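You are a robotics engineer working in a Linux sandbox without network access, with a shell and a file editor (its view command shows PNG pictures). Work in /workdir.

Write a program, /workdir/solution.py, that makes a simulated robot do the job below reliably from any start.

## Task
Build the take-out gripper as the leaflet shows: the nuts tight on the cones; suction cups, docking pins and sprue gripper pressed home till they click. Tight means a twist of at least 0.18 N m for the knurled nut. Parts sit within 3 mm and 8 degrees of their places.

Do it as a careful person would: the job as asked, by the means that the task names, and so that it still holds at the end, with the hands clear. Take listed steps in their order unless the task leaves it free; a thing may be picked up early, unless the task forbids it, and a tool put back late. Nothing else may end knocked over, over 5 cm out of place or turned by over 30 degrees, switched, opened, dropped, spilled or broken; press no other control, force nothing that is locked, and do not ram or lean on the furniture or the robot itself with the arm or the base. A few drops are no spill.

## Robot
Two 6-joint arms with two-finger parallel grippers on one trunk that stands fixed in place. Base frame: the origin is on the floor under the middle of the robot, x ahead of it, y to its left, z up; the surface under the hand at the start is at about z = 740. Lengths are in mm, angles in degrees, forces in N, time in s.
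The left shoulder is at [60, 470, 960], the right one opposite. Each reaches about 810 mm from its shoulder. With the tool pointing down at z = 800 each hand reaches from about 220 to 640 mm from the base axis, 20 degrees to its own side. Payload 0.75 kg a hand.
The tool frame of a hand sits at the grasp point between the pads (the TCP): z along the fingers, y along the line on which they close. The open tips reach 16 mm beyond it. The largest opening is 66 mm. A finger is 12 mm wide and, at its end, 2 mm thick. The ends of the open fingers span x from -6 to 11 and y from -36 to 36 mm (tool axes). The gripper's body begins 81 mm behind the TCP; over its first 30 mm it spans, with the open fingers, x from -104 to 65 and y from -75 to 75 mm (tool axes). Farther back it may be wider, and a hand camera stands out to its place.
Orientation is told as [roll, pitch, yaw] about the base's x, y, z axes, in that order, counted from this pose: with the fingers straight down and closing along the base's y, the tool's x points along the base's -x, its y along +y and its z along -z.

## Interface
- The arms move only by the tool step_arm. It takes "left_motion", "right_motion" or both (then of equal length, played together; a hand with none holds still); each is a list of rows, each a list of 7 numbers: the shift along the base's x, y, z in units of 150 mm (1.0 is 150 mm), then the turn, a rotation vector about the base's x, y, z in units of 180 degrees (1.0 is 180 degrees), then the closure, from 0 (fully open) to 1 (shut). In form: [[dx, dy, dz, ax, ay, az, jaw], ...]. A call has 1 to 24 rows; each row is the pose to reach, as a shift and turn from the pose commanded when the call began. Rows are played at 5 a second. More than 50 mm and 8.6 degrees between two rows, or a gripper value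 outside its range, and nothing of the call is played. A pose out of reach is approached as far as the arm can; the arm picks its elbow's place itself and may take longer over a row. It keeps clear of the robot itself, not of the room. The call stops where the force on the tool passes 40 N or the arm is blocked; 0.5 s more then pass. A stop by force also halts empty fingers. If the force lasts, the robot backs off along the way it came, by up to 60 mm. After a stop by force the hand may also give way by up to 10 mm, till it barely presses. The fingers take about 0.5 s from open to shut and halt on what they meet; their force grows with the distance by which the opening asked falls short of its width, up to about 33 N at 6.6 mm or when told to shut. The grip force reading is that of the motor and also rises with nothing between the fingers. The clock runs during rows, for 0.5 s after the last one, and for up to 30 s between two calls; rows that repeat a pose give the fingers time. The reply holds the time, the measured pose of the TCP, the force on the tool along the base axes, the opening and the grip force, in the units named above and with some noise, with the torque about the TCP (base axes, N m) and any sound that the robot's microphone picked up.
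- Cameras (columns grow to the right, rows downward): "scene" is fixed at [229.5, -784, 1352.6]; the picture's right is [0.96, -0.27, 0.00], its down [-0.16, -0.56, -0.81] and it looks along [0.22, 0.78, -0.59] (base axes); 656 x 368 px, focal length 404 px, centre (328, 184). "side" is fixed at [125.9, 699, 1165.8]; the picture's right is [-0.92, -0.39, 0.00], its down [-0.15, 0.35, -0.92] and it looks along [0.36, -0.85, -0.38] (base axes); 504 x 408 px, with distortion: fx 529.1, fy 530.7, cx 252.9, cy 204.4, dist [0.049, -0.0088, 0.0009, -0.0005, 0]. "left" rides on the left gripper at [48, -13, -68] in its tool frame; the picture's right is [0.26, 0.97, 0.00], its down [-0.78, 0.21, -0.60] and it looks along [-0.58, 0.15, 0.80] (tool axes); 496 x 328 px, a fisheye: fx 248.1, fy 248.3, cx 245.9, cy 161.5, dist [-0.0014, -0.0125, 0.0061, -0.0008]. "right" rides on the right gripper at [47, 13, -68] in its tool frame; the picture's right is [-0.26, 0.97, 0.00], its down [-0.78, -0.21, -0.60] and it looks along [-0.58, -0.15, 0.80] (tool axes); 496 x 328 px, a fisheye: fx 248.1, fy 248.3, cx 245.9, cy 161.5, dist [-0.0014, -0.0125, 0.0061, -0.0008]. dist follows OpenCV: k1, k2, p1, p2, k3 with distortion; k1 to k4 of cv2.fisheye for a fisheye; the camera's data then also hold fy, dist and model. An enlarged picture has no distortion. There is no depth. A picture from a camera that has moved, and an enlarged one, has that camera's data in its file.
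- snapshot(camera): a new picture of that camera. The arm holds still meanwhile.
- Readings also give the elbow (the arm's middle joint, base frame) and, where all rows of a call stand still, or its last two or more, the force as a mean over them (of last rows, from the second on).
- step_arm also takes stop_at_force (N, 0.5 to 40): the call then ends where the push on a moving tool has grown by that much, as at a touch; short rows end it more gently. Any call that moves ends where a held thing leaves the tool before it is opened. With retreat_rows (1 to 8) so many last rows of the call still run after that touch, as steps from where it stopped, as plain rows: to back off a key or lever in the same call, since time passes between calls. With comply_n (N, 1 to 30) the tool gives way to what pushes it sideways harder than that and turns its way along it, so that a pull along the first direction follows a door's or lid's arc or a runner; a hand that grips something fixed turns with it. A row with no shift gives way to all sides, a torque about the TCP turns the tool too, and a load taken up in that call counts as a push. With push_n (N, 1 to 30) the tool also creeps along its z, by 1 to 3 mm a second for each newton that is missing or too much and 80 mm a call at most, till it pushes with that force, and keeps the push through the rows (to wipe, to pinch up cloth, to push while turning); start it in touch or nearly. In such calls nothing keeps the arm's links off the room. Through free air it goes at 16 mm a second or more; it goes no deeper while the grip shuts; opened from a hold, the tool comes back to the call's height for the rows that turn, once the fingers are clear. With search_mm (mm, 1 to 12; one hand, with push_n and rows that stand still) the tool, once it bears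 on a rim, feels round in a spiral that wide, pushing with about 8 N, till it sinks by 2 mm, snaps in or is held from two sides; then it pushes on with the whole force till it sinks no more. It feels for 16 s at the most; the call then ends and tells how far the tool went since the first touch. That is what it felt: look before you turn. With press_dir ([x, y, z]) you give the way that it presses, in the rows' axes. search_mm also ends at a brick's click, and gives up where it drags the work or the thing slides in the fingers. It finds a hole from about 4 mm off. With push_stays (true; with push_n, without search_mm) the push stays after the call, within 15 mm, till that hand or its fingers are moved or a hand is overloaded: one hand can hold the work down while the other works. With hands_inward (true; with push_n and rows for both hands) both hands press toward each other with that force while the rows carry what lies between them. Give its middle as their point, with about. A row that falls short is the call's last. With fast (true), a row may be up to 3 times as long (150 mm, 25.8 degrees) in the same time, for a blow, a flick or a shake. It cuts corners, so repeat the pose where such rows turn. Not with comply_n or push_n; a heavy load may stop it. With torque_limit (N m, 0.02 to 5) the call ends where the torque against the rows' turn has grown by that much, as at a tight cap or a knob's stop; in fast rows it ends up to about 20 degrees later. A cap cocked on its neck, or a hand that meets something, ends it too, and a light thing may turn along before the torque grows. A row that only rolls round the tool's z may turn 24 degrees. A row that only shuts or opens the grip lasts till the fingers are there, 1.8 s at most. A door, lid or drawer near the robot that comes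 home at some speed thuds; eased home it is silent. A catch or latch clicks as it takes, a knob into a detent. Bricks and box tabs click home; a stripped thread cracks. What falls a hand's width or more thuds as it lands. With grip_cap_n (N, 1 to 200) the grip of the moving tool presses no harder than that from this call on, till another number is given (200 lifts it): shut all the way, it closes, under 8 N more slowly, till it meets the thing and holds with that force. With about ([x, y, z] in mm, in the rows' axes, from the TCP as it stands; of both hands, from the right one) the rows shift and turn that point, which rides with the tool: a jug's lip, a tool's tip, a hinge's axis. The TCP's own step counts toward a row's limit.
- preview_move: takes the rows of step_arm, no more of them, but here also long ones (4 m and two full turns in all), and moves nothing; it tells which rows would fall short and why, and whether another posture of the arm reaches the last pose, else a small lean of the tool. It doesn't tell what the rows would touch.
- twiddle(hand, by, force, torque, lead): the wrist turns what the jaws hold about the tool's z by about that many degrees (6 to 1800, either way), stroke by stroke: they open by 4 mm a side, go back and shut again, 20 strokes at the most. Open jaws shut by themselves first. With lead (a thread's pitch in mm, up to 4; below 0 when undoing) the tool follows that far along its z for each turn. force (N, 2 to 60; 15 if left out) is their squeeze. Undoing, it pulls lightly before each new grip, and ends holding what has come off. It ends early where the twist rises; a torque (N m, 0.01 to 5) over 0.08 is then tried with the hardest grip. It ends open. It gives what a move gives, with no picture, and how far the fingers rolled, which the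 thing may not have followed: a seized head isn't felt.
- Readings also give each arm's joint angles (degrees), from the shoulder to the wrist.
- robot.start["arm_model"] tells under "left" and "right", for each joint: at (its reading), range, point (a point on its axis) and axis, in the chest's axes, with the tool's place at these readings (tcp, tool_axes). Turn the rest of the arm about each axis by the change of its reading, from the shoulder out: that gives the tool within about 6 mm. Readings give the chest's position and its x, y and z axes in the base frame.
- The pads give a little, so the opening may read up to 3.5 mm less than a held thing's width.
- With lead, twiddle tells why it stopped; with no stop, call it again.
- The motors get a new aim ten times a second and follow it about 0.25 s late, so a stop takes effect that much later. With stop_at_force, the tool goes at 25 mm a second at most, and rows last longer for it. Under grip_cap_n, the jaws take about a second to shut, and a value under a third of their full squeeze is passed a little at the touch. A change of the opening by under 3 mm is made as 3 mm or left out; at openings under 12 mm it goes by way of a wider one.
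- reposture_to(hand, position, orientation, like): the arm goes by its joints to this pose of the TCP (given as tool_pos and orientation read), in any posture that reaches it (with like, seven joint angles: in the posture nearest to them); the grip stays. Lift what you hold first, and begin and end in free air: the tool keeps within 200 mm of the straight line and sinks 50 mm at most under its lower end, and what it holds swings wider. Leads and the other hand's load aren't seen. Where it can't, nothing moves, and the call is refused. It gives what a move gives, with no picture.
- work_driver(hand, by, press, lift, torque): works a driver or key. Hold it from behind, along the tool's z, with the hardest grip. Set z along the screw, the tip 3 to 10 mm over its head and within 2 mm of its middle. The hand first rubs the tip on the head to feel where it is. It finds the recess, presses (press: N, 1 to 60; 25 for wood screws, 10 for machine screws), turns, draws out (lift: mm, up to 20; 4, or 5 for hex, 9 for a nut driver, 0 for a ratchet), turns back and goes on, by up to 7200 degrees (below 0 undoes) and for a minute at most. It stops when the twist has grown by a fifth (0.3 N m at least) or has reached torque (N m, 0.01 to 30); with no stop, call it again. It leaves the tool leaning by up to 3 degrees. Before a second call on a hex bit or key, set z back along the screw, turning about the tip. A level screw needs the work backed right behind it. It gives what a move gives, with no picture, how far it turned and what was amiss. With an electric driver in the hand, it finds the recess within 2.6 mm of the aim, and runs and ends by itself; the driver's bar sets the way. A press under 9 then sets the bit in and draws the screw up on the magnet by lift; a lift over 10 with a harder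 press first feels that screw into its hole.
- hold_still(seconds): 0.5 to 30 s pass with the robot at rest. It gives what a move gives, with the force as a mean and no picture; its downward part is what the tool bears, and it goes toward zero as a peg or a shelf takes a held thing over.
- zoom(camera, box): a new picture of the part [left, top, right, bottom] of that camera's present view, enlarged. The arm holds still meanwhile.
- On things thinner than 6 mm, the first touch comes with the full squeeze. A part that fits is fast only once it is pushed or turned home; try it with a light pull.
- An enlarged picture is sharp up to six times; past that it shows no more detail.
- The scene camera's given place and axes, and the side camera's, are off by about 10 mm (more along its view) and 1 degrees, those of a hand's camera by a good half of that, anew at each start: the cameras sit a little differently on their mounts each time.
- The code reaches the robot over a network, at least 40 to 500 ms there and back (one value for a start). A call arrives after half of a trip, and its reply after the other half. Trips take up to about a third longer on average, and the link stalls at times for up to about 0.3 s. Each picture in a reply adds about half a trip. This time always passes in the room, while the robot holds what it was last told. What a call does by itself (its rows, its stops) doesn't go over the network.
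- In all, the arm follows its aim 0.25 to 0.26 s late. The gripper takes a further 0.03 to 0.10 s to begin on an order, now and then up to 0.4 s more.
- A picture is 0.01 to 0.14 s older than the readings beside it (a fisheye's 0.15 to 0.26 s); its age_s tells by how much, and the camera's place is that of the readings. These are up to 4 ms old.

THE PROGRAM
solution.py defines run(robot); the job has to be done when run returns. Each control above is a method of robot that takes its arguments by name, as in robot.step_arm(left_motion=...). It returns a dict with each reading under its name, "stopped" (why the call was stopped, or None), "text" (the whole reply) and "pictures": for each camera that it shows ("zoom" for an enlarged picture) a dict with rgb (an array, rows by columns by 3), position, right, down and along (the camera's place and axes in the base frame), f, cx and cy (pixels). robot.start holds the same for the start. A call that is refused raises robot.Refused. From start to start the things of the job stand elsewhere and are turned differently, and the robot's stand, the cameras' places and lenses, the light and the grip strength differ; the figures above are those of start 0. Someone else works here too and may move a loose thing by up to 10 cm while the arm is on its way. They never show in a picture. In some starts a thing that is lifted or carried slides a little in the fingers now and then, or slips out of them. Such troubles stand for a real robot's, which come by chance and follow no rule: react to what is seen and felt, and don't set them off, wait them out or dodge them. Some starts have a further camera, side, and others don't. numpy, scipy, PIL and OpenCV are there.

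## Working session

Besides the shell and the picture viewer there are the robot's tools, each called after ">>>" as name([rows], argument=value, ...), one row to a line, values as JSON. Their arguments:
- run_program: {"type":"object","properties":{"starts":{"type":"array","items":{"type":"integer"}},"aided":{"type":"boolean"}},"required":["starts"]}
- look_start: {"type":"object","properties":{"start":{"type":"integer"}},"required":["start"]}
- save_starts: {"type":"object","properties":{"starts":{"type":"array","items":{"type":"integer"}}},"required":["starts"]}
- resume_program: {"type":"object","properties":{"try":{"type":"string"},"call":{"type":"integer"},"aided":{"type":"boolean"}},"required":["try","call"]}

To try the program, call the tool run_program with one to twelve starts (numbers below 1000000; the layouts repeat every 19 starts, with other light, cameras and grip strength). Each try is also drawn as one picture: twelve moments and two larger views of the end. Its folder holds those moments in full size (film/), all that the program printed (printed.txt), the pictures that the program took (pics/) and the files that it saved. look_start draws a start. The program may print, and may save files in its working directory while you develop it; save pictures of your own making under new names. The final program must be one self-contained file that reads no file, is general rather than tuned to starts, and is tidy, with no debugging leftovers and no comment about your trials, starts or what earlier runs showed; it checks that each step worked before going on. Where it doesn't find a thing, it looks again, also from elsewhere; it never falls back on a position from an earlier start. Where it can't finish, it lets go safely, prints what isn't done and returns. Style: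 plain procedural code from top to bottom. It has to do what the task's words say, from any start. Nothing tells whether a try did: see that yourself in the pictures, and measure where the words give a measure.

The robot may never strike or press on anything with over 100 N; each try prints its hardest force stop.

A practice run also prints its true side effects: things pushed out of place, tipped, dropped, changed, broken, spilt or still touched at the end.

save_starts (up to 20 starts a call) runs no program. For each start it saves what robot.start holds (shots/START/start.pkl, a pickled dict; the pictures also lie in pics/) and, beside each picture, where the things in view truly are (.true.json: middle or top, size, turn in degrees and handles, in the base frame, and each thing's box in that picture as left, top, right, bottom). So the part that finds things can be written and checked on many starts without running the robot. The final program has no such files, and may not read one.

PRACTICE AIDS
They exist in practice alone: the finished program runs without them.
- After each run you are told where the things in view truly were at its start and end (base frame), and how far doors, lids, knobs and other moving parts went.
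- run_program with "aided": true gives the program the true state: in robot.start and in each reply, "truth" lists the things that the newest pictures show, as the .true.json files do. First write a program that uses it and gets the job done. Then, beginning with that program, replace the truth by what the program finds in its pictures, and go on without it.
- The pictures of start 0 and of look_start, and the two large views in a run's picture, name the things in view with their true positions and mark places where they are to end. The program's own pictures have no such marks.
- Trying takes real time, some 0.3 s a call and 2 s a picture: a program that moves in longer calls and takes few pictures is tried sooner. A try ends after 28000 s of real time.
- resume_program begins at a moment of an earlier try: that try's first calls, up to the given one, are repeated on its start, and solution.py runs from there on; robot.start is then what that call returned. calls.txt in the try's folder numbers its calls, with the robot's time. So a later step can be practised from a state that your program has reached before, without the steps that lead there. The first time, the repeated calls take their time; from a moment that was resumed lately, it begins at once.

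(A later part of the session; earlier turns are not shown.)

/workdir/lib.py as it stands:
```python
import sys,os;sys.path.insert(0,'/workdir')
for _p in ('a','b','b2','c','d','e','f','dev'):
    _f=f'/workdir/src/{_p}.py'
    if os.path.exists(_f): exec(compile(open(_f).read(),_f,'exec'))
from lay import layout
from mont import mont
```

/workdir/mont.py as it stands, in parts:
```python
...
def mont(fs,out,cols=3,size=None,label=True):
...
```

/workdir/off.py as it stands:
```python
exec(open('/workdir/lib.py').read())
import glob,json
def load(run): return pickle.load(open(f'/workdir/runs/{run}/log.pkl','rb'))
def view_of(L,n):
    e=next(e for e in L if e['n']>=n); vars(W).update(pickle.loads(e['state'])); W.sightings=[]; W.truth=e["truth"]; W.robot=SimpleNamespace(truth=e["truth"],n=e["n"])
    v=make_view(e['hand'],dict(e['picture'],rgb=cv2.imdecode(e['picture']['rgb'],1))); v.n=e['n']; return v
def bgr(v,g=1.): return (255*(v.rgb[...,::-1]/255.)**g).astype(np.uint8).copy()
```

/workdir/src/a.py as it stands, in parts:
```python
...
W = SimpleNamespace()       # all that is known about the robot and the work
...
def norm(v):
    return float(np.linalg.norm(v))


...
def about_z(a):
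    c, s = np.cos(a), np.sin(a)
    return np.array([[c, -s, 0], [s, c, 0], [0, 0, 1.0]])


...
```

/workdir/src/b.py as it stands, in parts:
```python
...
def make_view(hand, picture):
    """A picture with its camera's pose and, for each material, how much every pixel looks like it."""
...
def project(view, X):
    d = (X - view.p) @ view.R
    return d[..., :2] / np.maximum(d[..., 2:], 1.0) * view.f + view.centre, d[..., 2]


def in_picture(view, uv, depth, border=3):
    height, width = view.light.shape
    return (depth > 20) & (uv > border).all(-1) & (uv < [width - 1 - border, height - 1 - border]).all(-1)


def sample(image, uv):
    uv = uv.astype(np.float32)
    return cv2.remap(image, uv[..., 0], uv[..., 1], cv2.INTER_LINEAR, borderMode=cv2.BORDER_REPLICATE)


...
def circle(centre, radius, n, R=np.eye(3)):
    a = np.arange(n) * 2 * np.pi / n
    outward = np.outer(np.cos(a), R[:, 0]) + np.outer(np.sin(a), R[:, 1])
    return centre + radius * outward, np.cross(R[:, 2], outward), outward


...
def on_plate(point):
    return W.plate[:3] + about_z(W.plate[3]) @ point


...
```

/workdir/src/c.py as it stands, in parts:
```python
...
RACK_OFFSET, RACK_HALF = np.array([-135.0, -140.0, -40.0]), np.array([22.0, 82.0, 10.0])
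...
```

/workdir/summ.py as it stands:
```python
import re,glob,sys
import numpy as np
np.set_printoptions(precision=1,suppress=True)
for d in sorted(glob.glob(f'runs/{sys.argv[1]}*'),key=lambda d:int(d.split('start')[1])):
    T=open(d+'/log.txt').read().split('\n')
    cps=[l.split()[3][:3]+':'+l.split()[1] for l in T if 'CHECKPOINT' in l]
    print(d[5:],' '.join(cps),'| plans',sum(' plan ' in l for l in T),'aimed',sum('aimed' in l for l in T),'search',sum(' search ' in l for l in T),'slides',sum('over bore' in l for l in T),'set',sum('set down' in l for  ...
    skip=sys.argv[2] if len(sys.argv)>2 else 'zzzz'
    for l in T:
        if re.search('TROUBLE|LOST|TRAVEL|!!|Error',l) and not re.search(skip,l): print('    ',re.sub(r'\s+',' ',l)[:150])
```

>>> run_program(starts=[95,97,100,102,105,106,107,108,109,110,111,112], aided=true)

```text
start 95: the program ran to its end; ended at 2164 s after 1389 calls; force stops 0; side effects: none; picture: runs/022_start95/film.png
truly, at the start (base frame, mm): stand-off cone middle [544.0, -21.0, 751.0], turned 9.0 degrees; stand-off cone middle [269.0, -59.0, 751.0], turned -110.0 degrees; stand-off cone middle [339.0, -5.0, 751.0], turned 125.0 degrees; stand-off cone middle [447.0, 83.0, 751.0], turned 43.0 degrees; knurled nut middle [338.0, 92.0, 747.0], turned 1.0 degrees; suction cup middle [284.0, -378.0, 753.0], turned 76.0 degrees; knurled nut middle [489.0, 278.0, 747.0], turned -138.0 degrees; suction cup middle [441.0, -408.0, 753.0], turned -148.0 degrees; knurled nut middle [394.0, 240.0, 747.0], turned -170.0 degrees; suction cup middle [474.0, -216.0, 753.0], turned 97.0 degrees; knurled nut middle [377.0, -307.0, 747.0], turned -78.0 degrees; suction cup middle [547.0, -176.0, 753.0], turned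 80.0 degrees; docking pin middle [320.0, -140.0, 786.0], turned -90.0 degrees; docking pin middle [320.0, -200.0, 786.0], turned -90.0 degrees; sprue gripper middle [388.0, -202.0, 780.0], turned -132.0 degrees
truly, at the end (base frame, mm): stand-off cone middle [497.0, -17.0, 801.0], turned 8.0 degrees; stand-off cone middle [497.0, -103.0, 801.0], turned -87.0 degrees; stand-off cone middle [413.0, -103.0, 801.0], turned 146.0 degrees; stand-off cone middle [413.0, -16.0, 801.0], turned 92.0 degrees; knurled nut middle [497.0, -103.0, 819.0], turned -35.0 degrees; suction cup middle [497.0, -104.0, 849.0], turned -120.0 degrees; knurled nut middle [413.0, -16.0, 819.0], turned 164.0 degrees; suction cup middle [413.0, -16.0, 849.0], turned -96.0 degrees; knurled nut middle [497.0, -16.0, 819.0], turned -103.0 degrees; suction cup middle [497.0, -17.0, 849.0], turned 82.0 degrees; knurled nut middle [413.0, -104.0, 819.0], turned -144.0 degrees; suction cup middle [413.0, -103.0, 849.0], turned -28.0 degrees; docking pin middle [458.0, 30.0, 798.0], turned -32.0 degrees; docking pin middle [456.0, -159.0, 819.0], turned -105.0 degrees; sprue gripper middle [455.0, -60.0, 818.0], turned 89.0 degrees
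The take-out gripper is built.

start 97: the program ran to its end; ended at 1511 s after 1004 calls; force stops 0; side effects: none; picture: runs/022_start97/film.png
truly, at the start (base frame, mm): stand-off cone middle [494.0, 331.0, 751.0], turned 143.0 degrees; stand-off cone middle [287.0, 474.0, 751.0], turned 78.0 degrees; stand-off cone middle [552.0, 493.0, 751.0], turned -163.0 degrees; stand-off cone middle [518.0, 192.0, 751.0], turned 74.0 degrees; knurled nut middle [291.0, 416.0, 747.0], turned -50.0 degrees; suction cup middle [500.0, 47.0, 753.0], turned 91.0 degrees; knurled nut middle [283.0, 332.0, 747.0], turned 17.0 degrees; suction cup middle [308.0, 221.0, 753.0], turned -153.0 degrees; knurled nut middle [405.0, 306.0, 747.0], turned -48.0 degrees; suction cup middle [523.0, -188.0, 753.0], turned 103.0 degrees; knurled nut middle [520.0, 124.0, 747.0], turned -157.0 degrees; suction cup middle [408.0, -69.0, 753.0], turned -65.0 degrees; docking pin middle [270.0, 60.0, 786.0], turned -90.0 degrees; docking pin middle [270.0, 0.0, 786.0], turned -90.0 degrees; sprue gripper middle [343.0, -143.0, 780.0], turned 123.0 degrees; leaflet middle [679.0, 223.0, 873.0], turned -88.0 degrees
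truly, at the end (base frame, mm): stand-off cone middle [363.0, 96.0, 801.0], turned 112.0 degrees; stand-off cone middle [447.0, 96.0, 801.0], turned 36.0 degrees; stand-off cone middle [363.0, 183.0, 801.0], turned 156.0 degrees; stand-off cone middle [447.0, 183.0, 801.0], turned -156.0 degrees; knurled nut middle [363.0, 183.0, 819.0], turned -137.0 degrees; suction cup middle [447.0, 96.0, 849.0], turned -127.0 degrees; knurled nut middle [363.0, 96.0, 819.0], turned -33.0 degrees; suction cup middle [447.0, 183.0, 849.0], turned 168.0 degrees; knurled nut middle [447.0, 96.0, 819.0], turned -86.0 degrees; suction cup middle [363.0, 96.0, 849.0], turned 136.0 degrees; knurled nut middle [447.0, 183.0, 819.0], turned 165.0 degrees; suction cup middle [363.0, 183.0, 849.0], turned -39.0 degrees; docking pin middle [407.0, 239.0, 819.0], turned -63.0 degrees; docking pin middle [405.0, 40.0, 819.0], turned -67.0 degrees; sprue gripper middle [405.0, 140.0, 818.0], turned -93.0 degrees
The take-out gripper is built.

start 100: the program ran to its end; ended at 2257 s after 1287 calls; force stops 0; side effects: none; picture: runs/022_start100/film.png
truly, at the start (base frame, mm): stand-off cone middle [474.0, 215.0, 751.0], turned 16.0 degrees; stand-off cone middle [424.0, 317.0, 751.0], turned -24.0 degrees; stand-off cone middle [353.0, 241.0, 751.0], turned 56.0 degrees; stand-off cone middle [331.0, 22.0, 751.0], turned 104.0 degrees; knurled nut middle [295.0, 93.0, 747.0], turned 128.0 degrees; suction cup middle [469.0, -330.0, 753.0], turned -94.0 degrees; knurled nut middle [383.0, 144.0, 747.0], turned 13.0 degrees; suction cup middle [519.0, -321.0, 753.0], turned -108.0 degrees; knurled nut middle [547.0, 173.0, 747.0], turned 74.0 degrees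; suction cup middle [495.0, -162.0, 753.0], turned 79.0 degrees; knurled nut middle [594.0, 88.0, 747.0], turned -180.0 degrees; suction cup middle [565.0, -38.0, 753.0], turned 126.0 degrees; docking pin middle [320.0, -90.0, 786.0], turned -90.0 degrees; docking pin middle [320.0, -150.0, 786.0], turned -90.0 degrees; sprue gripper middle [352.0, -251.0, 780.0], turned -70.0 degrees
truly, at the end (base frame, mm): stand-off cone middle [497.0, 33.0, 801.0], turned -5.0 degrees; stand-off cone middle [413.0, -54.0, 801.0], turned -4.0 degrees; stand-off cone middle [413.0, 33.0, 801.0], turned 107.0 degrees; stand-off cone middle [497.0, -53.0, 801.0], turned 100.0 degrees; knurled nut middle [497.0, -54.0, 819.0], turned 80.0 degrees; suction cup middle [413.0, -54.0, 849.0], turned -68.0 degrees; knurled nut middle [413.0, 33.0, 819.0], turned -172.0 degrees; suction cup middle [413.0, 33.0, 849.0], turned -68.0 degrees; knurled nut middle [497.0, 33.0, 819.0], turned 45.0 degrees; suction cup middle [497.0, -54.0, 849.0], turned 78.0 degrees; knurled nut middle [413.0, -54.0, 819.0], turned 106.0 degrees; suction cup middle [565.0, -38.0, 753.0], turned 126.0 degrees; docking pin middle [320.0, -90.0, 786.0], turned -90.0 degrees; docking pin middle [320.0, -150.0, 786.0], turned -90.0 degrees; sprue gripper middle [455.0, -10.0, 818.0], turned 90.0 degrees
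Stopped: the right fingers met something on their way down.
Not done: 1 suction cup(s) to press home, 2 docking pin(s) to press home.

start 102: the program ran to its end; ended at 2920 s after 1803 calls; force stops 0; side effects: none; picture: runs/022_start102/film.png
truly, at the start (base frame, mm): stand-off cone middle [577.0, 243.0, 751.0], turned 127.0 degrees; stand-off cone middle [709.0, 384.0, 751.0], turned 117.0 degrees; stand-off cone middle [494.0, 273.0, 751.0], turned -32.0 degrees; stand-off cone middle [643.0, 139.0, 751.0], turned -12.0 degrees; knurled nut middle [457.0, 333.0, 747.0], turned 162.0 degrees; suction cup middle [625.0, -125.0, 753.0], turned 62.0 degrees; knurled nut middle [519.0, 365.0, 747.0], turned -180.0 degrees; suction cup middle [530.0, -81.0, 753.0], turned -85.0 degrees; knurled nut middle [551.0, 477.0, 747.0], turned -177.0 degrees; suction cup middle [571.0, -256.0, 753.0], turned 21.0 degrees; knurled nut middle [368.0, 10.0, 747.0], turned -72.0 degrees; suction cup middle [473.0, -178.0, 753.0], turned 98.0 degrees; docking pin middle [420.0, 10.0, 786.0], turned -90.0 degrees; docking pin middle [420.0, -50.0, 786.0], turned -90.0 degrees; sprue gripper middle [594.0, -58.0, 780.0], turned -167.0 degrees
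truly, at the end (base frame, mm): stand-off cone middle [513.0, 46.0, 801.0], turned 167.0 degrees; stand-off cone middle [597.0, 133.0, 801.0], turned 66.0 degrees; stand-off cone middle [513.0, 133.0, 801.0], turned -43.0 degrees; stand-off cone middle [597.0, 46.0, 801.0], turned 57.0 degrees; knurled nut middle [513.0, 134.0, 819.0], turned -36.0 degrees; suction cup middle [513.0, 47.0, 849.0], turned 111.0 degrees; knurled nut middle [597.0, 46.0, 819.0], turned 9.0 degrees; suction cup middle [597.0, 46.0, 849.0], turned -129.0 degrees; knurled nut middle [513.0, 47.0, 819.0], turned 130.0 degrees; suction cup middle [513.0, 134.0, 849.0], turned 151.0 degrees; knurled nut middle [597.0, 134.0, 819.0], turned -90.0 degrees; suction cup middle [597.0, 133.0, 849.0], turned -27.0 degrees; docking pin middle [555.0, 190.0, 819.0], turned -68.0 degrees; docking pin middle [554.0, -9.0, 819.0], turned 8.0 degrees; sprue gripper middle [555.0, 90.0, 818.0], turned 89.0 degrees
The take-out gripper is built.

start 105: the program ran to its end; ended at 1980 s after 1135 calls; force stops 0; side effects: none; picture: runs/022_start105/film.png
truly, at the start (base frame, mm): stand-off cone middle [277.0, 316.0, 751.0], turned -45.0 degrees; stand-off cone middle [283.0, 205.0, 751.0], turned -106.0 degrees; stand-off cone middle [375.0, 267.0, 751.0], turned -99.0 degrees; stand-off cone middle [263.0, 133.0, 751.0], turned 142.0 degrees; knurled nut middle [430.0, 172.0, 747.0], turned 158.0 degrees; suction cup middle [397.0, -183.0, 753.0], turned -32.0 degrees; knurled nut middle [470.0, -8.0, 747.0], turned -168.0 degrees; suction cup middle [236.0, -360.0, 753.0], turned 75.0 degrees; knurled nut middle [204.0, -36.0, 747.0], turned -51.0 degrees; suction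 cup middle [352.0, -261.0, 753.0], turned 160.0 degrees; knurled nut middle [458.0, 42.0, 747.0], turned -130.0 degrees; suction cup middle [473.0, -114.0, 753.0], turned -31.0 degrees; docking pin middle [220.0, -90.0, 786.0], turned -90.0 degrees; docking pin middle [220.0, -150.0, 786.0], turned -90.0 degrees; sprue gripper middle [207.0, 20.0, 780.0], turned -160.0 degrees; leaflet middle [639.0, 46.0, 873.0], turned -82.0 degrees
truly, at the end (base frame, mm): stand-off cone middle [397.0, -53.0, 801.0], turned -39.0 degrees; stand-off cone middle [397.0, 33.0, 801.0], turned -165.0 degrees; stand-off cone middle [313.0, -53.0, 801.0], turned -125.0 degrees; stand-off cone middle [313.0, 33.0, 801.0], turned 122.0 degrees; knurled nut middle [397.0, 34.0, 819.0], turned 99.0 degrees; suction cup middle [313.0, -53.0, 849.0], turned 1.0 degrees; knurled nut middle [313.0, -53.0, 819.0], turned -14.0 degrees; suction cup middle [313.0, 33.0, 849.0], turned 10.0 degrees; knurled nut middle [397.0, -53.0, 819.0], turned 54.0 degrees; suction cup middle [397.0, -53.0, 849.0], turned 164.0 degrees; knurled nut middle [313.0, 33.0, 819.0], turned -43.0 degrees; suction cup middle [397.0, 34.0, 849.0], turned -5.0 degrees; docking pin middle [355.0, -109.0, 819.0], turned 132.0 degrees; docking pin middle [355.0, 90.0, 818.0], turned 154.0 degrees; sprue gripper middle [355.0, -10.0, 818.0], turned 93.0 degrees
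The take-out gripper is built.

start 106: the program ran to its end; ended at 2240 s after 1280 calls; force stops 0; side effects: none; picture: runs/022_start106/film.png
truly, at the start (base frame, mm): stand-off cone middle [454.0, 183.0, 751.0], turned -74.0 degrees; stand-off cone middle [505.0, 267.0, 751.0], turned -165.0 degrees; stand-off cone middle [399.0, 258.0, 751.0], turned -99.0 degrees; stand-off cone middle [553.0, 173.0, 751.0], turned 130.0 degrees; knurled nut middle [369.0, 92.0, 747.0], turned -124.0 degrees; suction cup middle [460.0, -149.0, 753.0], turned -97.0 degrees; knurled nut middle [334.0, -20.0, 747.0], turned -70.0 degrees; suction cup middle [567.0, -163.0, 753.0], turned 16.0 degrees; knurled nut middle [608.0, 35.0, 747.0], turned 6.0 degrees; suction cup middle [518.0, -274.0, 753.0], turned 46.0 degrees; knurled nut middle [392.0, 188.0, 747.0], turned -7.0 degrees; suction cup middle [457.0, -331.0, 753.0], turned -69.0 degrees; docking pin middle [370.0, -90.0, 786.0], turned -90.0 degrees; docking pin middle [370.0, -150.0, 786.0], turned -90.0 degrees; sprue gripper middle [532.0, -335.0, 780.0], turned 169.0 degrees
truly, at the end (base frame, mm): stand-off cone middle [463.0, 33.0, 801.0], turned -85.0 degrees; stand-off cone middle [463.0, -54.0, 801.0], turned -162.0 degrees; stand-off cone middle [547.0, -53.0, 801.0], turned -104.0 degrees; stand-off cone middle [547.0, 33.0, 801.0], turned 105.0 degrees; knurled nut middle [547.0, -54.0, 819.0], turned -161.0 degrees; suction cup middle [463.0, 33.0, 849.0], turned -99.0 degrees; knurled nut middle [463.0, -54.0, 819.0], turned 115.0 degrees; suction cup middle [547.0, 33.0, 849.0], turned -25.0 degrees; knurled nut middle [547.0, 33.0, 819.0], turned 38.0 degrees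; suction cup middle [547.0, -54.0, 849.0], turned 84.0 degrees; knurled nut middle [463.0, 33.0, 819.0], turned 177.0 degrees; suction cup middle [463.0, -54.0, 849.0], turned -42.0 degrees; docking pin middle [504.0, 90.0, 819.0], turned -73.0 degrees; docking pin middle [506.0, -109.0, 819.0], turned -104.0 degrees; sprue gripper middle [505.0, -10.0, 818.0], turned 89.0 degrees
The take-out gripper is built.

start 107: the program ran to its end; ended at 1478 s after 759 calls; force stops 1, the hardest at 40 N; side effects: none; picture: runs/022_start107/film.png
truly, at the start (base frame, mm): stand-off cone middle [243.0, 16.0, 751.0], turned 115.0 degrees; stand-off cone middle [434.0, 181.0, 751.0], turned -31.0 degrees; stand-off cone middle [609.0, 166.0, 751.0], turned -116.0 degrees; stand-off cone middle [329.0, 168.0, 751.0], turned 10.0 degrees; knurled nut middle [526.0, 178.0, 747.0], turned 152.0 degrees; suction cup middle [523.0, -101.0, 753.0], turned -35.0 degrees; knurled nut middle [441.0, 123.0, 747.0], turned 44.0 degrees; suction cup middle [335.0, -232.0, 753.0], turned 32.0 degrees; knurled nut middle [228.0, -206.0, 747.0], turned -75.0 degrees; suction cup middle [367.0, -398.0, 753.0], turned -22.0 degrees; knurled nut middle [305.0, -7.0, 747.0], turned 64.0 degrees; suction cup middle [436.0, -253.0, 753.0], turned -154.0 degrees; docking pin middle [270.0, -140.0, 786.0], turned -90.0 degrees; docking pin middle [270.0, -200.0, 786.0], turned -90.0 degrees; sprue gripper middle [372.0, -309.0, 780.0], turned -130.0 degrees; leaflet middle [663.0, -158.0, 873.0], turned -91.0 degrees
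truly, at the end (base frame, mm): stand-off cone middle [447.0, -104.0, 801.0], turned 165.0 degrees; stand-off cone middle [447.0, -17.0, 801.0], turned -41.0 degrees; stand-off cone middle [363.0, -104.0, 801.0], turned -144.0 degrees; stand-off cone middle [363.0, -17.0, 801.0], turned 148.0 degrees; knurled nut middle [363.0, -16.0, 819.0], turned -153.0 degrees; suction cup middle [523.0, -101.0, 753.0], turned -35.0 degrees; knurled nut middle [447.0, -16.0, 819.0], turned 15.0 degrees; suction cup middle [335.0, -232.0, 753.0], turned 32.0 degrees; knurled nut middle [237.0, -297.0, 747.0], turned -83.0 degrees; suction cup middle [367.0, -398.0, 753.0], turned -22.0 degrees; knurled nut middle [447.0, -103.0, 819.0], turned 92.0 degrees; suction cup middle [436.0, -253.0, 753.0], turned -154.0 degrees; docking pin middle [270.0, -140.0, 786.0], turned -90.0 degrees; docking pin middle [270.0, -200.0, 786.0], turned -90.0 degrees; sprue gripper middle [372.0, -309.0, 780.0], turned -130.0 degrees
Stopped: the right fingers met something on their way down.
Not done: 1 nut(s) to tighten, 1 sprue gripper to press home, 4 suction cup(s) to press home, 2 docking pin(s) to press home.

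start 108: the program ran to its end; ended at 2136 s after 1299 calls; force stops 0; side effects: none; picture: runs/022_start108/film.png
truly, at the start (base frame, mm): stand-off cone middle [356.0, -120.0, 751.0], turned 28.0 degrees; stand-off cone middle [397.0, 61.0, 751.0], turned -58.0 degrees; stand-off cone middle [511.0, 97.0, 751.0], turned 65.0 degrees; stand-off cone middle [297.0, 39.0, 751.0], turned -107.0 degrees; knurled nut middle [397.0, 238.0, 747.0], turned 46.0 degrees; suction cup middle [571.0, -194.0, 753.0], turned 141.0 degrees; knurled nut middle [504.0, 221.0, 747.0], turned 24.0 degrees; suction cup middle [485.0, -271.0, 753.0], turned -129.0 degrees; knurled nut middle [391.0, 179.0, 747.0], turned 27.0 degrees; suction cup middle [429.0, -442.0, 753.0], turned -137.0 degrees; knurled nut middle [276.0, -269.0, 747.0], turned -48.0 degrees; suction cup middle [441.0, -360.0, 753.0], turned -103.0 degrees; docking pin middle [320.0, -190.0, 786.0], turned -90.0 degrees; docking pin middle [320.0, -250.0, 786.0], turned -90.0 degrees; sprue gripper middle [428.0, -278.0, 780.0], turned 90.0 degrees; leaflet middle [739.0, -62.0, 873.0], turned -83.0 degrees
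truly, at the end (base frame, mm): stand-off cone middle [413.0, -154.0, 801.0], turned 75.0 degrees; stand-off cone middle [497.0, -66.0, 801.0], turned -105.0 degrees; stand-off cone middle [413.0, -67.0, 801.0], turned 43.0 degrees; stand-off cone middle [497.0, -154.0, 801.0], turned -132.0 degrees; knurled nut middle [413.0, -154.0, 819.0], turned 122.0 degrees; suction cup middle [497.0, -153.0, 849.0], turned -180.0 degrees; knurled nut middle [413.0, -66.0, 819.0], turned 12.0 degrees; suction cup middle [413.0, -154.0, 849.0], turned -158.0 degrees; knurled nut middle [497.0, -67.0, 819.0], turned 113.0 degrees; suction cup middle [497.0, -67.0, 849.0], turned -104.0 degrees; knurled nut middle [497.0, -153.0, 819.0], turned -35.0 degrees; suction cup middle [413.0, -66.0, 849.0], turned -86.0 degrees; docking pin middle [456.0, -9.0, 819.0], turned -118.0 degrees; docking pin middle [457.0, -209.0, 819.0], turned -117.0 degrees; sprue gripper middle [455.0, -110.0, 818.0], turned 90.0 degrees
The take-out gripper is built.

start 109: the program ran to its end; ended at 2118 s after 1268 calls; force stops 0; side effects: none; picture: runs/022_start109/film.png
truly, at the start (base frame, mm): stand-off cone middle [589.0, 149.0, 751.0], turned -110.0 degrees; stand-off cone middle [583.0, -20.0, 751.0], turned -29.0 degrees; stand-off cone middle [633.0, 322.0, 751.0], turned 109.0 degrees; stand-off cone middle [419.0, 348.0, 751.0], turned -129.0 degrees; knurled nut middle [601.0, 85.0, 747.0], turned 170.0 degrees; suction cup middle [539.0, -136.0, 753.0], turned -116.0 degrees; knurled nut middle [296.0, 152.0, 747.0], turned -13.0 degrees; suction cup middle [466.0, -139.0, 753.0], turned 115.0 degrees; knurled nut middle [479.0, 298.0, 747.0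], turned 161.0 degrees; suction cup middle [566.0, -330.0, 753.0], turned 120.0 degrees; knurled nut middle [388.0, -102.0, 747.0], turned -44.0 degrees; suction cup middle [346.0, -285.0, 753.0], turned 19.0 degrees; docking pin middle [320.0, -40.0, 786.0], turned -90.0 degrees; docking pin middle [320.0, -100.0, 786.0], turned -90.0 degrees; sprue gripper middle [275.0, -4.0, 780.0], turned -9.0 degrees
truly, at the end (base frame, mm): stand-off cone middle [497.0, 83.0, 801.0], turned 177.0 degrees; stand-off cone middle [497.0, -3.0, 801.0], turned -28.0 degrees; stand-off cone middle [413.0, -3.0, 801.0], turned 58.0 degrees; stand-off cone middle [413.0, 84.0, 801.0], turned -159.0 degrees; knurled nut middle [497.0, -4.0, 819.0], turned 137.0 degrees; suction cup middle [413.0, 83.0, 849.0], turned -110.0 degrees; knurled nut middle [413.0, 83.0, 819.0], turned -84.0 degrees; suction cup middle [413.0, -3.0, 849.0], turned 124.0 degrees; knurled nut middle [497.0, 84.0, 819.0], turned 125.0 degrees; suction cup middle [497.0, -4.0, 849.0], turned 154.0 degrees; knurled nut middle [413.0, -4.0, 819.0], turned -144.0 degrees; suction cup middle [497.0, 84.0, 849.0], turned 144.0 degrees; docking pin middle [455.0, 140.0, 819.0], turned -72.0 degrees; docking pin middle [455.0, -60.0, 819.0], turned -134.0 degrees; sprue gripper middle [455.0, 40.0, 818.0], turned 88.0 degrees
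The take-out gripper is built.

start 110: the program ran to its end; ended at 3619 s after 1845 calls; force stops 0; side effects: tg dock on the floor; picture: runs/022_start110/film.png
truly, at the start (base frame, mm): stand-off cone middle [610.0, 138.0, 751.0], turned 13.0 degrees; stand-off cone middle [515.0, 142.0, 751.0], turned 31.0 degrees; stand-off cone middle [512.0, 225.0, 751.0], turned -42.0 degrees; stand-off cone middle [418.0, 175.0, 751.0], turned 64.0 degrees; knurled nut middle [431.0, 105.0, 747.0], turned 133.0 degrees; suction cup middle [459.0, -362.0, 753.0], turned 69.0 degrees; knurled nut middle [403.0, 45.0, 747.0], turned 83.0 degrees; suction cup middle [625.0, -143.0, 753.0], turned -172.0 degrees; knurled nut middle [571.0, 241.0, 747.0], turned 102.0 degrees; suction cup middle [493.0, -228.0, 753.0], turned 90.0 degrees; knurled nut middle [399.0, -32.0, 747.0], turned -65.0 degrees; suction cup middle [472.0, -148.0, 753.0], turned -151.0 degrees; docking pin middle [420.0, -90.0, 786.0], turned -90.0 degrees; docking pin middle [420.0, -150.0, 786.0], turned -90.0 degrees; sprue gripper middle [579.0, -167.0, 780.0], turned -99.0 degrees
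truly, at the end (base frame, mm): stand-off cone middle [513.0, -54.0, 801.0], turned 38.0 degrees; stand-off cone middle [513.0, 33.0, 801.0], turned 61.0 degrees; stand-off cone middle [597.0, -53.0, 801.0], turned 21.0 degrees; stand-off cone middle [597.0, 33.0, 801.0], turned -154.0 degrees; knurled nut middle [597.0, 33.0, 819.0], turned -24.0 degrees; suction cup middle [597.0, 33.0, 849.0], turned 162.0 degrees; knurled nut middle [513.0, -54.0, 819.0], turned -6.0 degrees; suction cup middle [597.0, -54.0, 849.0], turned 143.0 degrees; knurled nut middle [513.0, 33.0, 819.0], turned 37.0 degrees; suction cup middle [513.0, -54.0, 849.0], turned 92.0 degrees; knurled nut middle [597.0, -54.0, 819.0], turned -29.0 degrees; suction cup middle [513.0, 33.0, 849.0], turned -109.0 degrees; docking pin middle [303.0, -50.0, 8.0], turned -94.0 degrees; docking pin middle [555.0, -110.0, 820.0], turned -81.0 degrees; sprue gripper middle [555.0, -10.0, 818.0], turned -90.0 degrees
Stopped: no loose pin was found.
Not done: 1 docking pin(s) to press home.

start 111: the program ran to its end; ended at 1818 s after 975 calls; force stops 0; side effects: none; picture: runs/022_start111/film.png
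truly, at the start (base frame, mm): stand-off cone middle [344.0, 298.0, 751.0], turned -79.0 degrees; stand-off cone middle [590.0, 367.0, 751.0], turned -29.0 degrees; stand-off cone middle [543.0, 216.0, 751.0], turned -45.0 degrees; stand-off cone middle [610.0, 157.0, 751.0], turned -164.0 degrees; knurled nut middle [596.0, 288.0, 747.0], turned 70.0 degrees; suction cup middle [604.0, 7.0, 753.0], turned 49.0 degrees; knurled nut middle [384.0, 120.0, 747.0], turned 76.0 degrees; suction cup middle [518.0, -178.0, 753.0], turned 1.0 degrees; knurled nut middle [521.0, 427.0, 747.0], turned -142.0 degrees; suction cup middle [397.0, -261.0, 753.0], turned 11.0 degrees; knurled nut middle [405.0, 244.0, 747.0], turned 36.0 degrees; suction cup middle [325.0, -222.0, 753.0], turned -168.0 degrees; docking pin middle [370.0, -40.0, 786.0], turned -90.0 degrees; docking pin middle [370.0, -100.0, 786.0], turned -90.0 degrees; sprue gripper middle [595.0, -219.0, 780.0], turned 139.0 degrees; leaflet middle [760.0, -67.0, 873.0], turned -86.0 degrees
truly, at the end (base frame, mm): stand-off cone middle [547.0, -4.0, 801.0], turned 55.0 degrees; stand-off cone middle [463.0, 83.0, 801.0], turned -9.0 degrees; stand-off cone middle [463.0, -4.0, 801.0], turned -65.0 degrees; stand-off cone middle [547.0, 84.0, 801.0], turned 147.0 degrees; knurled nut middle [463.0, -3.0, 819.0], turned 26.0 degrees; suction cup middle [604.0, 7.0, 753.0], turned 49.0 degrees; knurled nut middle [547.0, -3.0, 819.0], turned 52.0 degrees; suction cup middle [518.0, -178.0, 753.0], turned 1.0 degrees; knurled nut middle [547.0, 83.0, 819.0], turned 178.0 degrees; suction cup middle [397.0, -261.0, 753.0], turned 11.0 degrees; knurled nut middle [463.0, 84.0, 819.0], turned 96.0 degrees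; suction cup middle [325.0, -222.0, 753.0], turned -168.0 degrees; docking pin middle [370.0, -40.0, 786.0], turned -90.0 degrees; docking pin middle [370.0, -100.0, 786.0], turned -90.0 degrees; sprue gripper middle [505.0, 40.0, 818.0], turned 90.0 degrees
Stopped: no way was found to bring a cup to its place.
Not done: 4 suction cup(s) to press home, 2 docking pin(s) to press home.

start 112: the program ran to its end; ended at 3110 s after 1465 calls; force stops 0; side effects: none; picture: runs/022_start112/film.png
truly, at the start (base frame, mm): stand-off cone middle [445.0, 372.0, 751.0], turned -178.0 degrees; stand-off cone middle [411.0, -152.0, 751.0], turned -99.0 degrees; stand-off cone middle [452.0, 283.0, 751.0], turned 50.0 degrees; stand-off cone middle [289.0, 243.0, 751.0], turned 149.0 degrees; knurled nut middle [512.0, -10.0, 747.0], turned 162.0 degrees; suction cup middle [304.0, -263.0, 753.0], turned -112.0 degrees; knurled nut middle [391.0, 327.0, 747.0], turned 47.0 degrees; suction cup middle [517.0, -69.0, 753.0], turned -107.0 degrees; knurled nut middle [291.0, 172.0, 747.0], turned -85.0 degrees; suction cup middle [342.0, -336.0, 753.0], turned -150.0 degrees; knurled nut middle [518.0, 102.0, 747.0], turned 42.0 degrees; suction cup middle [487.0, -128.0, 753.0], turned 46.0 degrees; docking pin middle [270.0, -90.0, 786.0], turned -90.0 degrees; docking pin middle [270.0, -150.0, 786.0], turned -90.0 degrees; sprue gripper middle [385.0, 121.0, 780.0], turned 115.0 degrees; leaflet middle [668.0, -24.0, 873.0], turned -90.0 degrees
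truly, at the end (base frame, mm): stand-off cone middle [363.0, 33.0, 801.0], turned 142.0 degrees; stand-off cone middle [447.0, -53.0, 801.0], turned -136.0 degrees; stand-off cone middle [363.0, -53.0, 801.0], turned 11.0 degrees; stand-off cone middle [447.0, 34.0, 801.0], turned -83.0 degrees; knurled nut middle [363.0, -53.0, 819.0], turned 40.0 degrees; suction cup middle [304.0, -263.0, 753.0], turned -112.0 degrees; knurled nut middle [447.0, -54.0, 819.0], turned -88.0 degrees; suction cup middle [363.0, 34.0, 849.0], turned -130.0 degrees; knurled nut middle [363.0, 34.0, 819.0], turned 109.0 degrees; suction cup middle [363.0, -53.0, 849.0], turned -143.0 degrees; knurled nut middle [447.0, 33.0, 819.0], turned -69.0 degrees; suction cup middle [447.0, 34.0, 849.0], turned 148.0 degrees; docking pin middle [270.0, -90.0, 786.0], turned -90.0 degrees; docking pin middle [270.0, -150.0, 786.0], turned -90.0 degrees; sprue gripper middle [405.0, -10.0, 818.0], turned 90.0 degrees
Stopped: the right fingers met something on their way down.
Not done: 1 suction cup(s) to press home, 2 docking pin(s) to press home.
```

```bash
cd /workdir; python3 summ.py 022 'snap|torque grew' | cut -c1-150 | awk '{k=$0; sub(/^ *[0-9]+ [0-9]+ /,"",k); if(k==p){n++} else {if(n)print "        x" n+1; n=0; print}; p=k}'
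```

```text
022_start95 sur:98 con:407 nut:1386 spr:1462 cup:1846 pin:2160 | plans 17 aimed 35 search 1 slides 1 set 0 noplate 7
      235 417 TROUBLE a nut was not where it had been seen
     1319 2082 TROUBLE the pin would not go into its place
     1356 2125 TROUBLE a pin would not click home
        x2
022_start97 sur:91 con:322 nut:1061 spr:1140 cup:1423 pin:1507 | plans 16 aimed 21 search 0 slides 0 set 0 noplate 0
022_start100 sur:102 con:332 nut:1405 spr:1556 | plans 25 aimed 26 search 0 slides 0 set 0 noplate 0
     1149 1969 TROUBLE the right fingers met something on their way down
        x13
022_start102 sur:118 con:378 nut:1860 spr:2067 cup:2773 pin:2915 | plans 22 aimed 25 search 1 slides 1 set 5 noplate 2
      376 611 TROUBLE the fingers did not shut on the nut
     1387 2233 TROUBLE the cup can't be brought to its place as it is held
     1426 2310 TROUBLE the cup can't be made out in the fingers
     1460 2376 TROUBLE the cup can't be brought to its place as it is held
022_start105 sur:107 con:311 nut:1286 spr:1343 cup:1816 pin:1974 | plans 16 aimed 27 search 0 slides 1 set 0 noplate 1
      708 1308 TRAVEL spare -2.2560162734583784 [11.5 24. ]
      838 1518 TROUBLE the cup would not go into its place
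022_start106 sur:102 con:352 nut:1547 spr:1658 cup:2024 pin:2235 | plans 18 aimed 24 search 1 slides 1 set 1 noplate 0
      877 1668 TROUBLE a cup was not where it had been seen
022_start107 sur:106 con:402 | plans 23 aimed 9 search 0 slides 3 set 0 noplate 0
      636 1276 TROUBLE a nut was not where it had been seen
      667 1352 TROUBLE the right fingers met something on their way down
        x6
      717 1418 !! [] stopped in row 1 (right hand): the force on the tool passed its limit at 40 N (the readings are from after the stop); the command
      717 1419 TROUBLE the right hand was stopped: stopped in row 1 (right hand): the force on the tool passed its limit at 40 N (the readings are fro
      726 1431 TROUBLE the right fingers met something on their way down
        x5
022_start108 sur:102 con:342 nut:1310 spr:1382 cup:1810 pin:2130 | plans 16 aimed 34 search 0 slides 0 set 0 noplate 0
      53 128 TROUBLE a cone was not where it had been seen
      210 364 TRAVEL spare -1.5371465592433502 [19.2 25.4]
      923 1609 TROUBLE the cup would not go into its place
     1185 1974 TROUBLE the pin would not go into its place
022_start109 sur:100 con:351 nut:1558 spr:1639 cup:1982 pin:2113 | plans 16 aimed 25 search 0 slides 1 set 0 noplate 0
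      393 656 TROUBLE the left fingers met something on their way down
      501 816 TROUBLE the fingers did not shut on the nut
022_start110 sur:101 con:418 nut:1966 spr:2130 cup:2629 | plans 19 aimed 24 search 89 slides 0 set 2 noplate 0
     1095 2004 TROUBLE the sprue can't be brought to its place as it is held
     1300 2313 TROUBLE the cup would not go into its place
     1365 2410 !! ['right hand out of reach, approached as far as the arm can: row 14 (row 14: joint 5 at its end (1 is at the shoulder); short by 8.0
     1365 2421 TROUBLE the right hand was stopped: out of reach
     1379 2444 !! ['right hand out of reach, approached as far as the arm can: row 7 (row 7: joint 5 at its end (1 is at the shoulder); short by 8.0 m
     1379 2447 TROUBLE the right hand was stopped: out of reach
     1381 2448 !! ['right hand out of reach, approached as far as the arm can: row 1 (row 1: joint 5 at its end (1 is at the shoulder); short by 13.0 
     1381 2453 TROUBLE the right hand was stopped: out of reach
     1549 2726 !! [] stopped in row 5 (left hand): the held thing left the tool; the commanded pose is now the measured one
     1549 2728 TROUBLE the left hand was stopped: stopped in row 5 (left hand): the held thing left the tool; the commanded pose is now the measured o
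     1550 2728 !! ['heard: thud, thud'] None
     1550 2729 LOST pin [422.5 -96.8 793.1] 0.0
     1621 2941 TROUBLE no loose pin was found
        x4
022_start111 sur:104 con:317 nut:1672 spr:1778 | plans 9 aimed 13 search 0 slides 0 set 0 noplate 0
      742 1351 !! [] stopped in row 9 (right hand): the held thing left the tool; the commanded pose is now the measured one
      972 1778 TROUBLE no way was found to bring a cup to its place
        x3
022_start112 sur:117 con:447 nut:1872 spr:1987 | plans 29 aimed 30 search 0 slides 2 set 3 noplate 0
     1009 2085 TROUBLE a cup was not where it had been seen
     1018 2106 TROUBLE the right fingers met something on their way down
        x7
     1204 2496 TROUBLE the cup would not go into its place
     1231 2557 TROUBLE the right fingers met something on their way down
     1404 2995 TROUBLE the cup would not go into its place
     1455 3090 TROUBLE the right fingers met something on their way down
```

```bash
cd /workdir; show(){ awk -v a=$2 -v b=$3 '$1>=a && $1<=b' runs/$1/log.txt | grep -v -E "${4:-zzzz}" | sed -E 's/ +/ /g; s/\(([-0-9.]+)\)/\1/g' | cut -c1-${W:-175}; }; declare -f show > sh.sh; echo == 100; show 022_start100 1135 1160 'steer'; echo == 107; show 022_start107 625 678 'steer|creep'; echo == 112;  show 022_start112 985 1028 'steer|creep'
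```

```text
== 100
1138 1953 inspect cup [565.5 -40.4 740. ] (([0., 0., 0.]), 0.73, 1.4, 0.96, 0.74, 0.0) ('TRUE', [565.0, -38.0, 753.0], 126.0, 0)
1144 1964 creep [ -0.2 0.2 -13.6] 6.0 [ -1.6 -52.6 122.5 41.1 -102.8 -37.9]
1145 1965 creep [ 0.3 1.7 -7.6] 2.8 [ -1.1 -50. 118.7 41. -97.7 -38. ]
1146 1966 creep [-1.1 0.5 -4.8] -0.1 [ -0.5 -44.5 114.2 40.7 -92.8 -37.5]
1147 1967 creep [-2.1 -0.1 -5. ] 0.1 [ -0.4 -40.9 114.1 42.8 -93.5 -40.4]
1148 1968 creep [-1.8 0. -4.8] 0.2 [ 0.1 -37.4 113.6 41.8 -93.6 -39. ]
1148 1968 down err [1.4 0.2 4.5] F [-2.8 -2.1 9.9] Tz 0.12 gap 38.0
1149 1969 TROUBLE the right fingers met something on their way down
1150 1971 plan cup [565.5 -40.4 740. ] [ 0. -0. 1.] [42. 43.5 46. ] right score -20.7 shift None z [ 0.2 0.3 -0.9] (([42. , 43.5, 46. ]), ([0., 0., 1.]))
1152 1978 inspect cup [564.1 -42.3 740. ] (([0., 0., 0.]), 0.82, 1.7, 1.0, 0.86, 0.0) ('TRUE', [565.0, -38.0, 753.0], 126.0, 0)
1157 1988 creep [ 0.3 0.9 -11. ] 0.5 [ 2.6 -46.6 110. 42.1 -98.7 -36.7]
1158 1989 creep [ -0.2 0.9 -10.5] -0.0 [ 3.2 -47.4 117.7 43.1 -98.6 -40.5]
1159 1990 creep [ -3.5 -1. -10.6] 0.4 [ 3.7 -44.8 117.6 43. -93.5 -42.4]
1159 1990 down err [ 3.5 1.1 10. ] F [-2.6 -2.4 6.1] Tz 0.07 gap 38.0
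1160 1991 TROUBLE the right fingers met something on their way down
== 107
 626 1259 in bore err [-0.3 -0.6 0.4] F [ 1. -0.5 3.4] Tz 0.04 gap 0.0
 627 1259 shot side
 628 1261 pressing err [-0.2 -1.1 0.2] F [-1.3 -1.2 1.9] Tz -0.09 gap 0.0
 629 1263 slid err [ 2.1 -0.3 2.2] F [ 2.1 1.2 -1.3] Tz -0.06 gap 0.0
 630 1263 shot side
 632 1266 plan nut [ 239.9 -295.4 740. ] [0. 0. 1.] [-42. -43.5 22. ] right score -1.3 shift None z [-0.2 -0.2 -1. ] (([-42. , -43.5, 22. ]), ([0., 0., 1.]))
 636 1276 new nut [ 239.6 -269.7 747. ] [ 0. -0. 1.] 0.48 ('TRUE', [235.0, -271.0, 747.0], -87.0, 0)
 636 1276 TROUBLE a nut was not where it had been seen
 637 1280 plan nut [ 239.6 -269.7 740. ] [ 0. -0. 1.] [-42. -43.5 22. ] right score 6.0 shift [ -0. -30. 0.] z [-0.3 0. -0.9] False
 640 1301 inspect nut [ 239.6 -269.7 740. ] (([ 0.2, -0. , 0. ]), 0.67, 1.9, 1.0, 0.73, 0.0) ('TRUE', [235.0, -271.0, 747.0], -87.0, 0)
 649 1325 over bore err [-0.5 -0.3 6.2] F [ 2.2 1.3 -0.6] Tz -0.02 gap 0.0
 652 1329 in bore err [ 0.5 0.4 -0.1] F [1.4 0. 5.6] Tz 0.0 gap 0.0
 653 1329 shot side
 654 1330 pressing err [-0.3 -0.3 -0.1] F [-1.3 -0.6 5. ] Tz -0.03 gap 0.0
 655 1332 slid err [ 0.2 -0.2 2.2] F [ 2.6 2.3 -2. ] Tz -0.05 gap 0.0
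 656 1332 shot side
 658 1336 plan nut [ 240.2 -299.8 740. ] [ 0. -0. 1.] [-42. -43.5 22. ] right score -1.3 shift None z [-0.2 -0.2 -1. ] (([-42. , -43.5, 22. ]), ([0., 0., 1.]))
 662 1345 inspect nut [ 241.5 -296.1 740. ] (([0., 0., 0.]), 0.89, 1.7, 1.0, 0.94, 0.05) ('TRUE', [237.0, -297.0, 747.0], -83.0, 0)
 666 1351 down err [ 0.3 -0.3 15.1] F [-2.3 -3.8 27.2] Tz -0.04 gap 36.3
 667 1352 TROUBLE the right fingers met something on their way down
 668 1354 plan nut [ 241.5 -296.1 740. ] [ 0. -0. 1.] [-42. -43.5 22. ] right score -1.3 shift None z [-0.2 -0.2 -1. ] (([-42. , -43.5, 22. ]), ([0., 0., 1.]))
 670 1357 inspect nut [ 241.5 -295.6 740. ] (([0., 0., 0.]), 0.89, 1.8, 1.0, 0.95, 0.06) ('TRUE', [237.0, -297.0, 747.0], -83.0, 0)
 676 1364 down err [-0.6 -0.7 15. ] F [-1.5 0.5 29.5] Tz 0.0 gap 35.7
 677 1366 TROUBLE the right fingers met something on their way down
 678 1368 plan nut [ 241.5 -295.6 740. ] [-0. -0. 1.] [-42. -43.5 22. ] right score -1.3 shift None z [-0.2 -0.2 -1. ] (([-42. , -43.5, 22. ]), ([0., 0., 1.]))
== 112
 986 2044 plate 126 131 [-0.3 0.4 -0.3] [-0.1 -0.1 -0. ]
 986 2044 inhand cup [ 3.7 0.3 24.3] (([ 0.1, 0. , -0. ]), ([-0.1, 0.6, -7.9]), 0.91, 58) [238.5 269.5]
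 991 2052 aimed [0.1 0.4 2. ]
 995 2058 entering 54.0 err [-0.7 0.1 -2.5] [-1.6, -2.2, 6.6] 1.5
 996 2061 entering 50.6 err [-0.5 0.2 -5.8] [-2.1, -1.6, 1.8] 2.5
 999 2066 sunk 47.4 err [-0.2 0.5 -9. ] [-2.4, -3.2, 9.2]
1000 2067 push 4 47.1 [ 0.1 -0.4] err None F [-4.8 -7.5 14.3] Tz -0.01 gap 25.6
1001 2067 !! ['heard: snap'] None
1001 2069 push 8 46.3 [0.4 0.1] err None F [-1.8 -2.5 17.5] Tz 0.01 gap 25.6
1006 2076 in place cup (([-0.4, -0.4, 1.6]), 0.95, 55, 0.91) ('TRUE', [363.0, -53.0, 849.0], -143.0, 0)
1006 2076 confirm 1.0 0.93
1006 2076 plan cup [ 481.9 -129.1 740. ] [0. 0. 1.] [-42. 43.5 46. ] right score -1.0 shift None z [-0.1 0.1 -1. ] (([-42. , 43.5, 46. ]), ([0., 0., 1.]))
1009 2085 new cup [ 532.9 -108.4 752.3] [0.9 0.4 0.3] 0.71 ('TRUE', [538.0, -108.0, 752.0], -25.0, 71)
1009 2085 TROUBLE a cup was not where it had been seen
1010 2089 plan cup [ 296.9 -263.4 740. ] [-0. 0. 1.] [ 42. -43.5 46. ] right score -0.7 shift None z [ 0. -0. -1.] (([ 42. , -43.5, 46. ]), ([0., 0., 1.]))
1012 2096 inspect cup [ 298.7 -264. 740. ] (([-0., -0., 0.]), 0.66, 1.7, 1.0, 0.97, 0.02) ('TRUE', [304.0, -263.0, 753.0], -112.0, 0)
1017 2105 down err [ 0.1 -0.9 8.2] F [-0.5 -4.3 19.4] Tz 0.12 gap 37.4
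1018 2106 TROUBLE the right fingers met something on their way down
1019 2109 plan cup [ 298.7 -264. 740. ] [-0. 0. 1.] [ 42. -43.5 46. ] right score -0.7 shift None z [ 0. -0. -1.] (([ 42. , -43.5, 46. ]), ([0., 0., 1.]))
1021 2112 inspect cup [ 298.5 -264.4 740. ] (([ 0., -0., 0.]), 0.7, 1.9, 1.0, 0.97, 0.02) ('TRUE', [304.0, -263.0, 753.0], -112.0, 0)
1028 2124 down err [-0.2 -0.2 8.2] F [ 0.1 -2.3 18.6] Tz 0.1 gap 37.4
```

```bash
cd /workdir; cat > rk.py <<'EOF'
exec(open('off.py').read())
ims=[]
for run,n in (('022_start107',662),('022_start112',1012),('022_start112',1021),('022_start100',1138)):
    L=load(run); v=view_of(L,n); im=bgr(v,.7)
    C=np.array([on_plate(RACK_OFFSET+RACK_HALF*(a,b,1)) for a,b in ((1,1),(1,-1),(-1,-1),(-1,1),(1,1))])
    X=np.vstack([np.linspace(a,b,40) for a,b in zip(C,C[1:])]); uv,d=project(v,X)
    for u in uv[d>20]: cv2.circle(im,tuple(u.astype(int)),1,(0,255,0),-1)
    ims.append(im)
mont(ims,'v/a.png',2,600)
EOF
python3 rk.py
```

```text
(no output)
```

View /workdir/v/a.png

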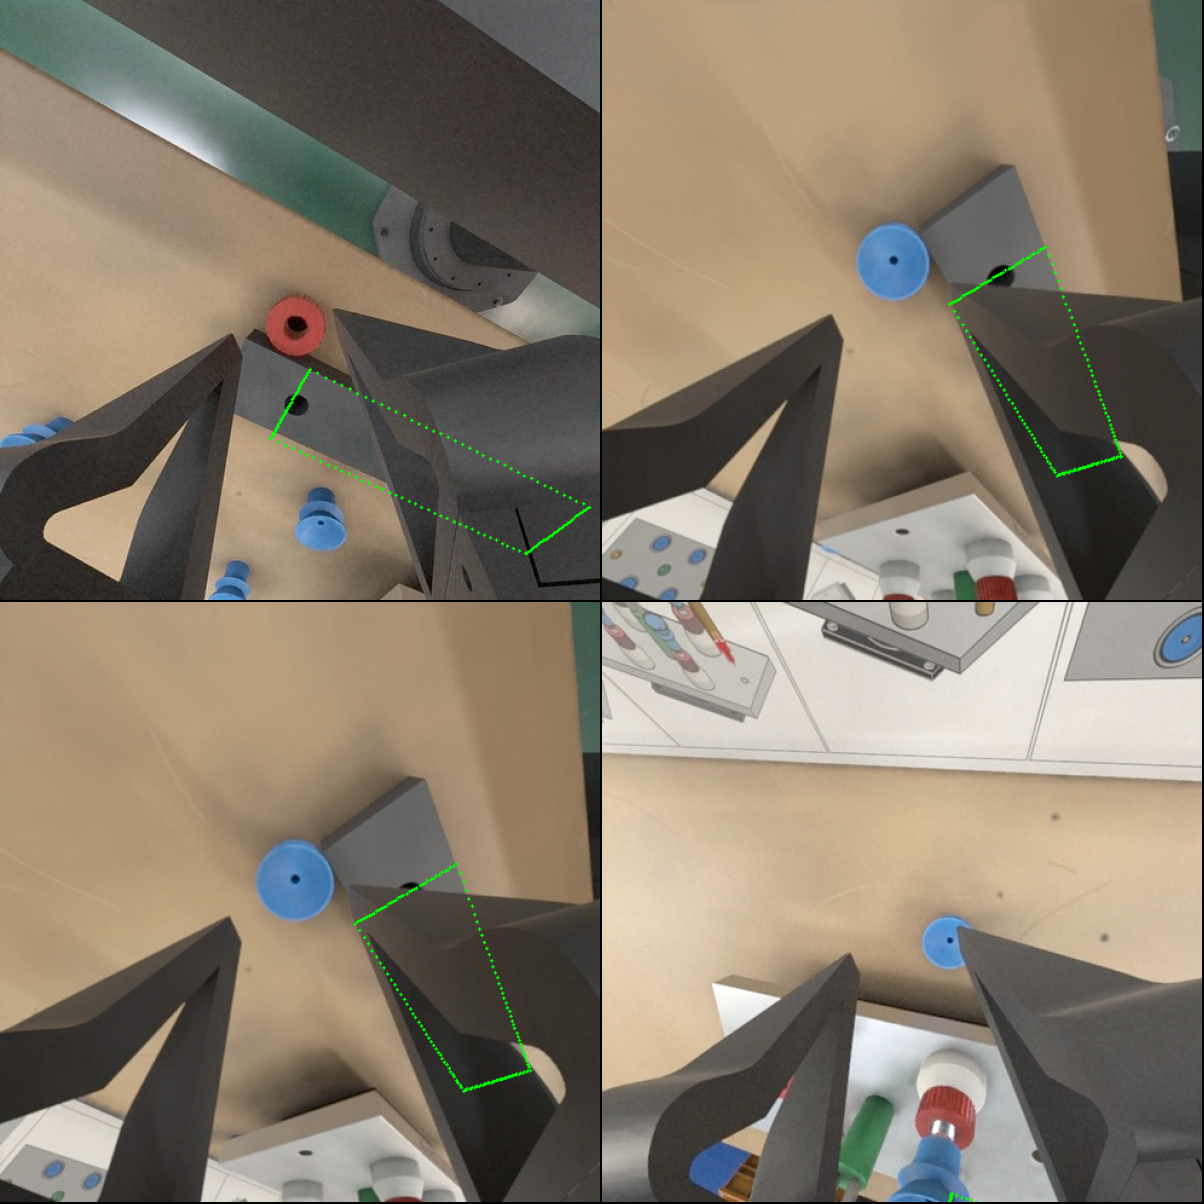

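```bash
cd /workdir; cat > rk2.py <<'EOF'
exec(open('off.py').read())
ims=[]
for run in ('022_start97','022_start108','022_start109'):
    L=load(run); last=[e for e in L if e['n']<60][-1]; st=pickle.loads(last['state']); C=[]
    for e in L:
        if e['n']>50: break
        vars(W).update(st); v=make_view(e['hand'],dict(e['picture'],rgb=cv2.imdecode(e['picture']['rgb'],1)))
        P=np.array([on_plate(np.array([-135,y,-33.])) for y in (-270,-140,-20)]); uv,d=project(v,P)
        ok=in_picture(v,uv,d); C.append((ok.sum()-norm(v.p-P[1])/1000,v))
    for _,v in sorted(C,key=lambda c:-c[0])[:2]:
        gx,gy=np.meshgrid(np.arange(-175,-95,.4),np.arange(-290,10,.4),indexing='ij')
        X=W.plate[:3]+np.stack([gx,gy,0*gx-33],-1)@about_z(W.plate[3]).T
        im=sample(bgr(v,.6),project(v,X)[0]).copy()
        for y in range(-280,1,20): cv2.line(im,(int((y+290)/.4),0),(int((y+290)/.4),200),(0,255,0) if y%100 else (0,0,255),1)
        for x in (-155,-135,-115): cv2.line(im,(0,int((x+175)/.4)),(750,int((x+175)/.4)),(255,255,0),1)
        cv2.putText(im,str((v.p-W.plate[:3]).round()),(5,15),0,.5,(255,255,255),1)
        ims.append(im)
mont(ims,'v/a.png',2,None)
EOF
python3 rk2.py
```

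```text
(no output)
```

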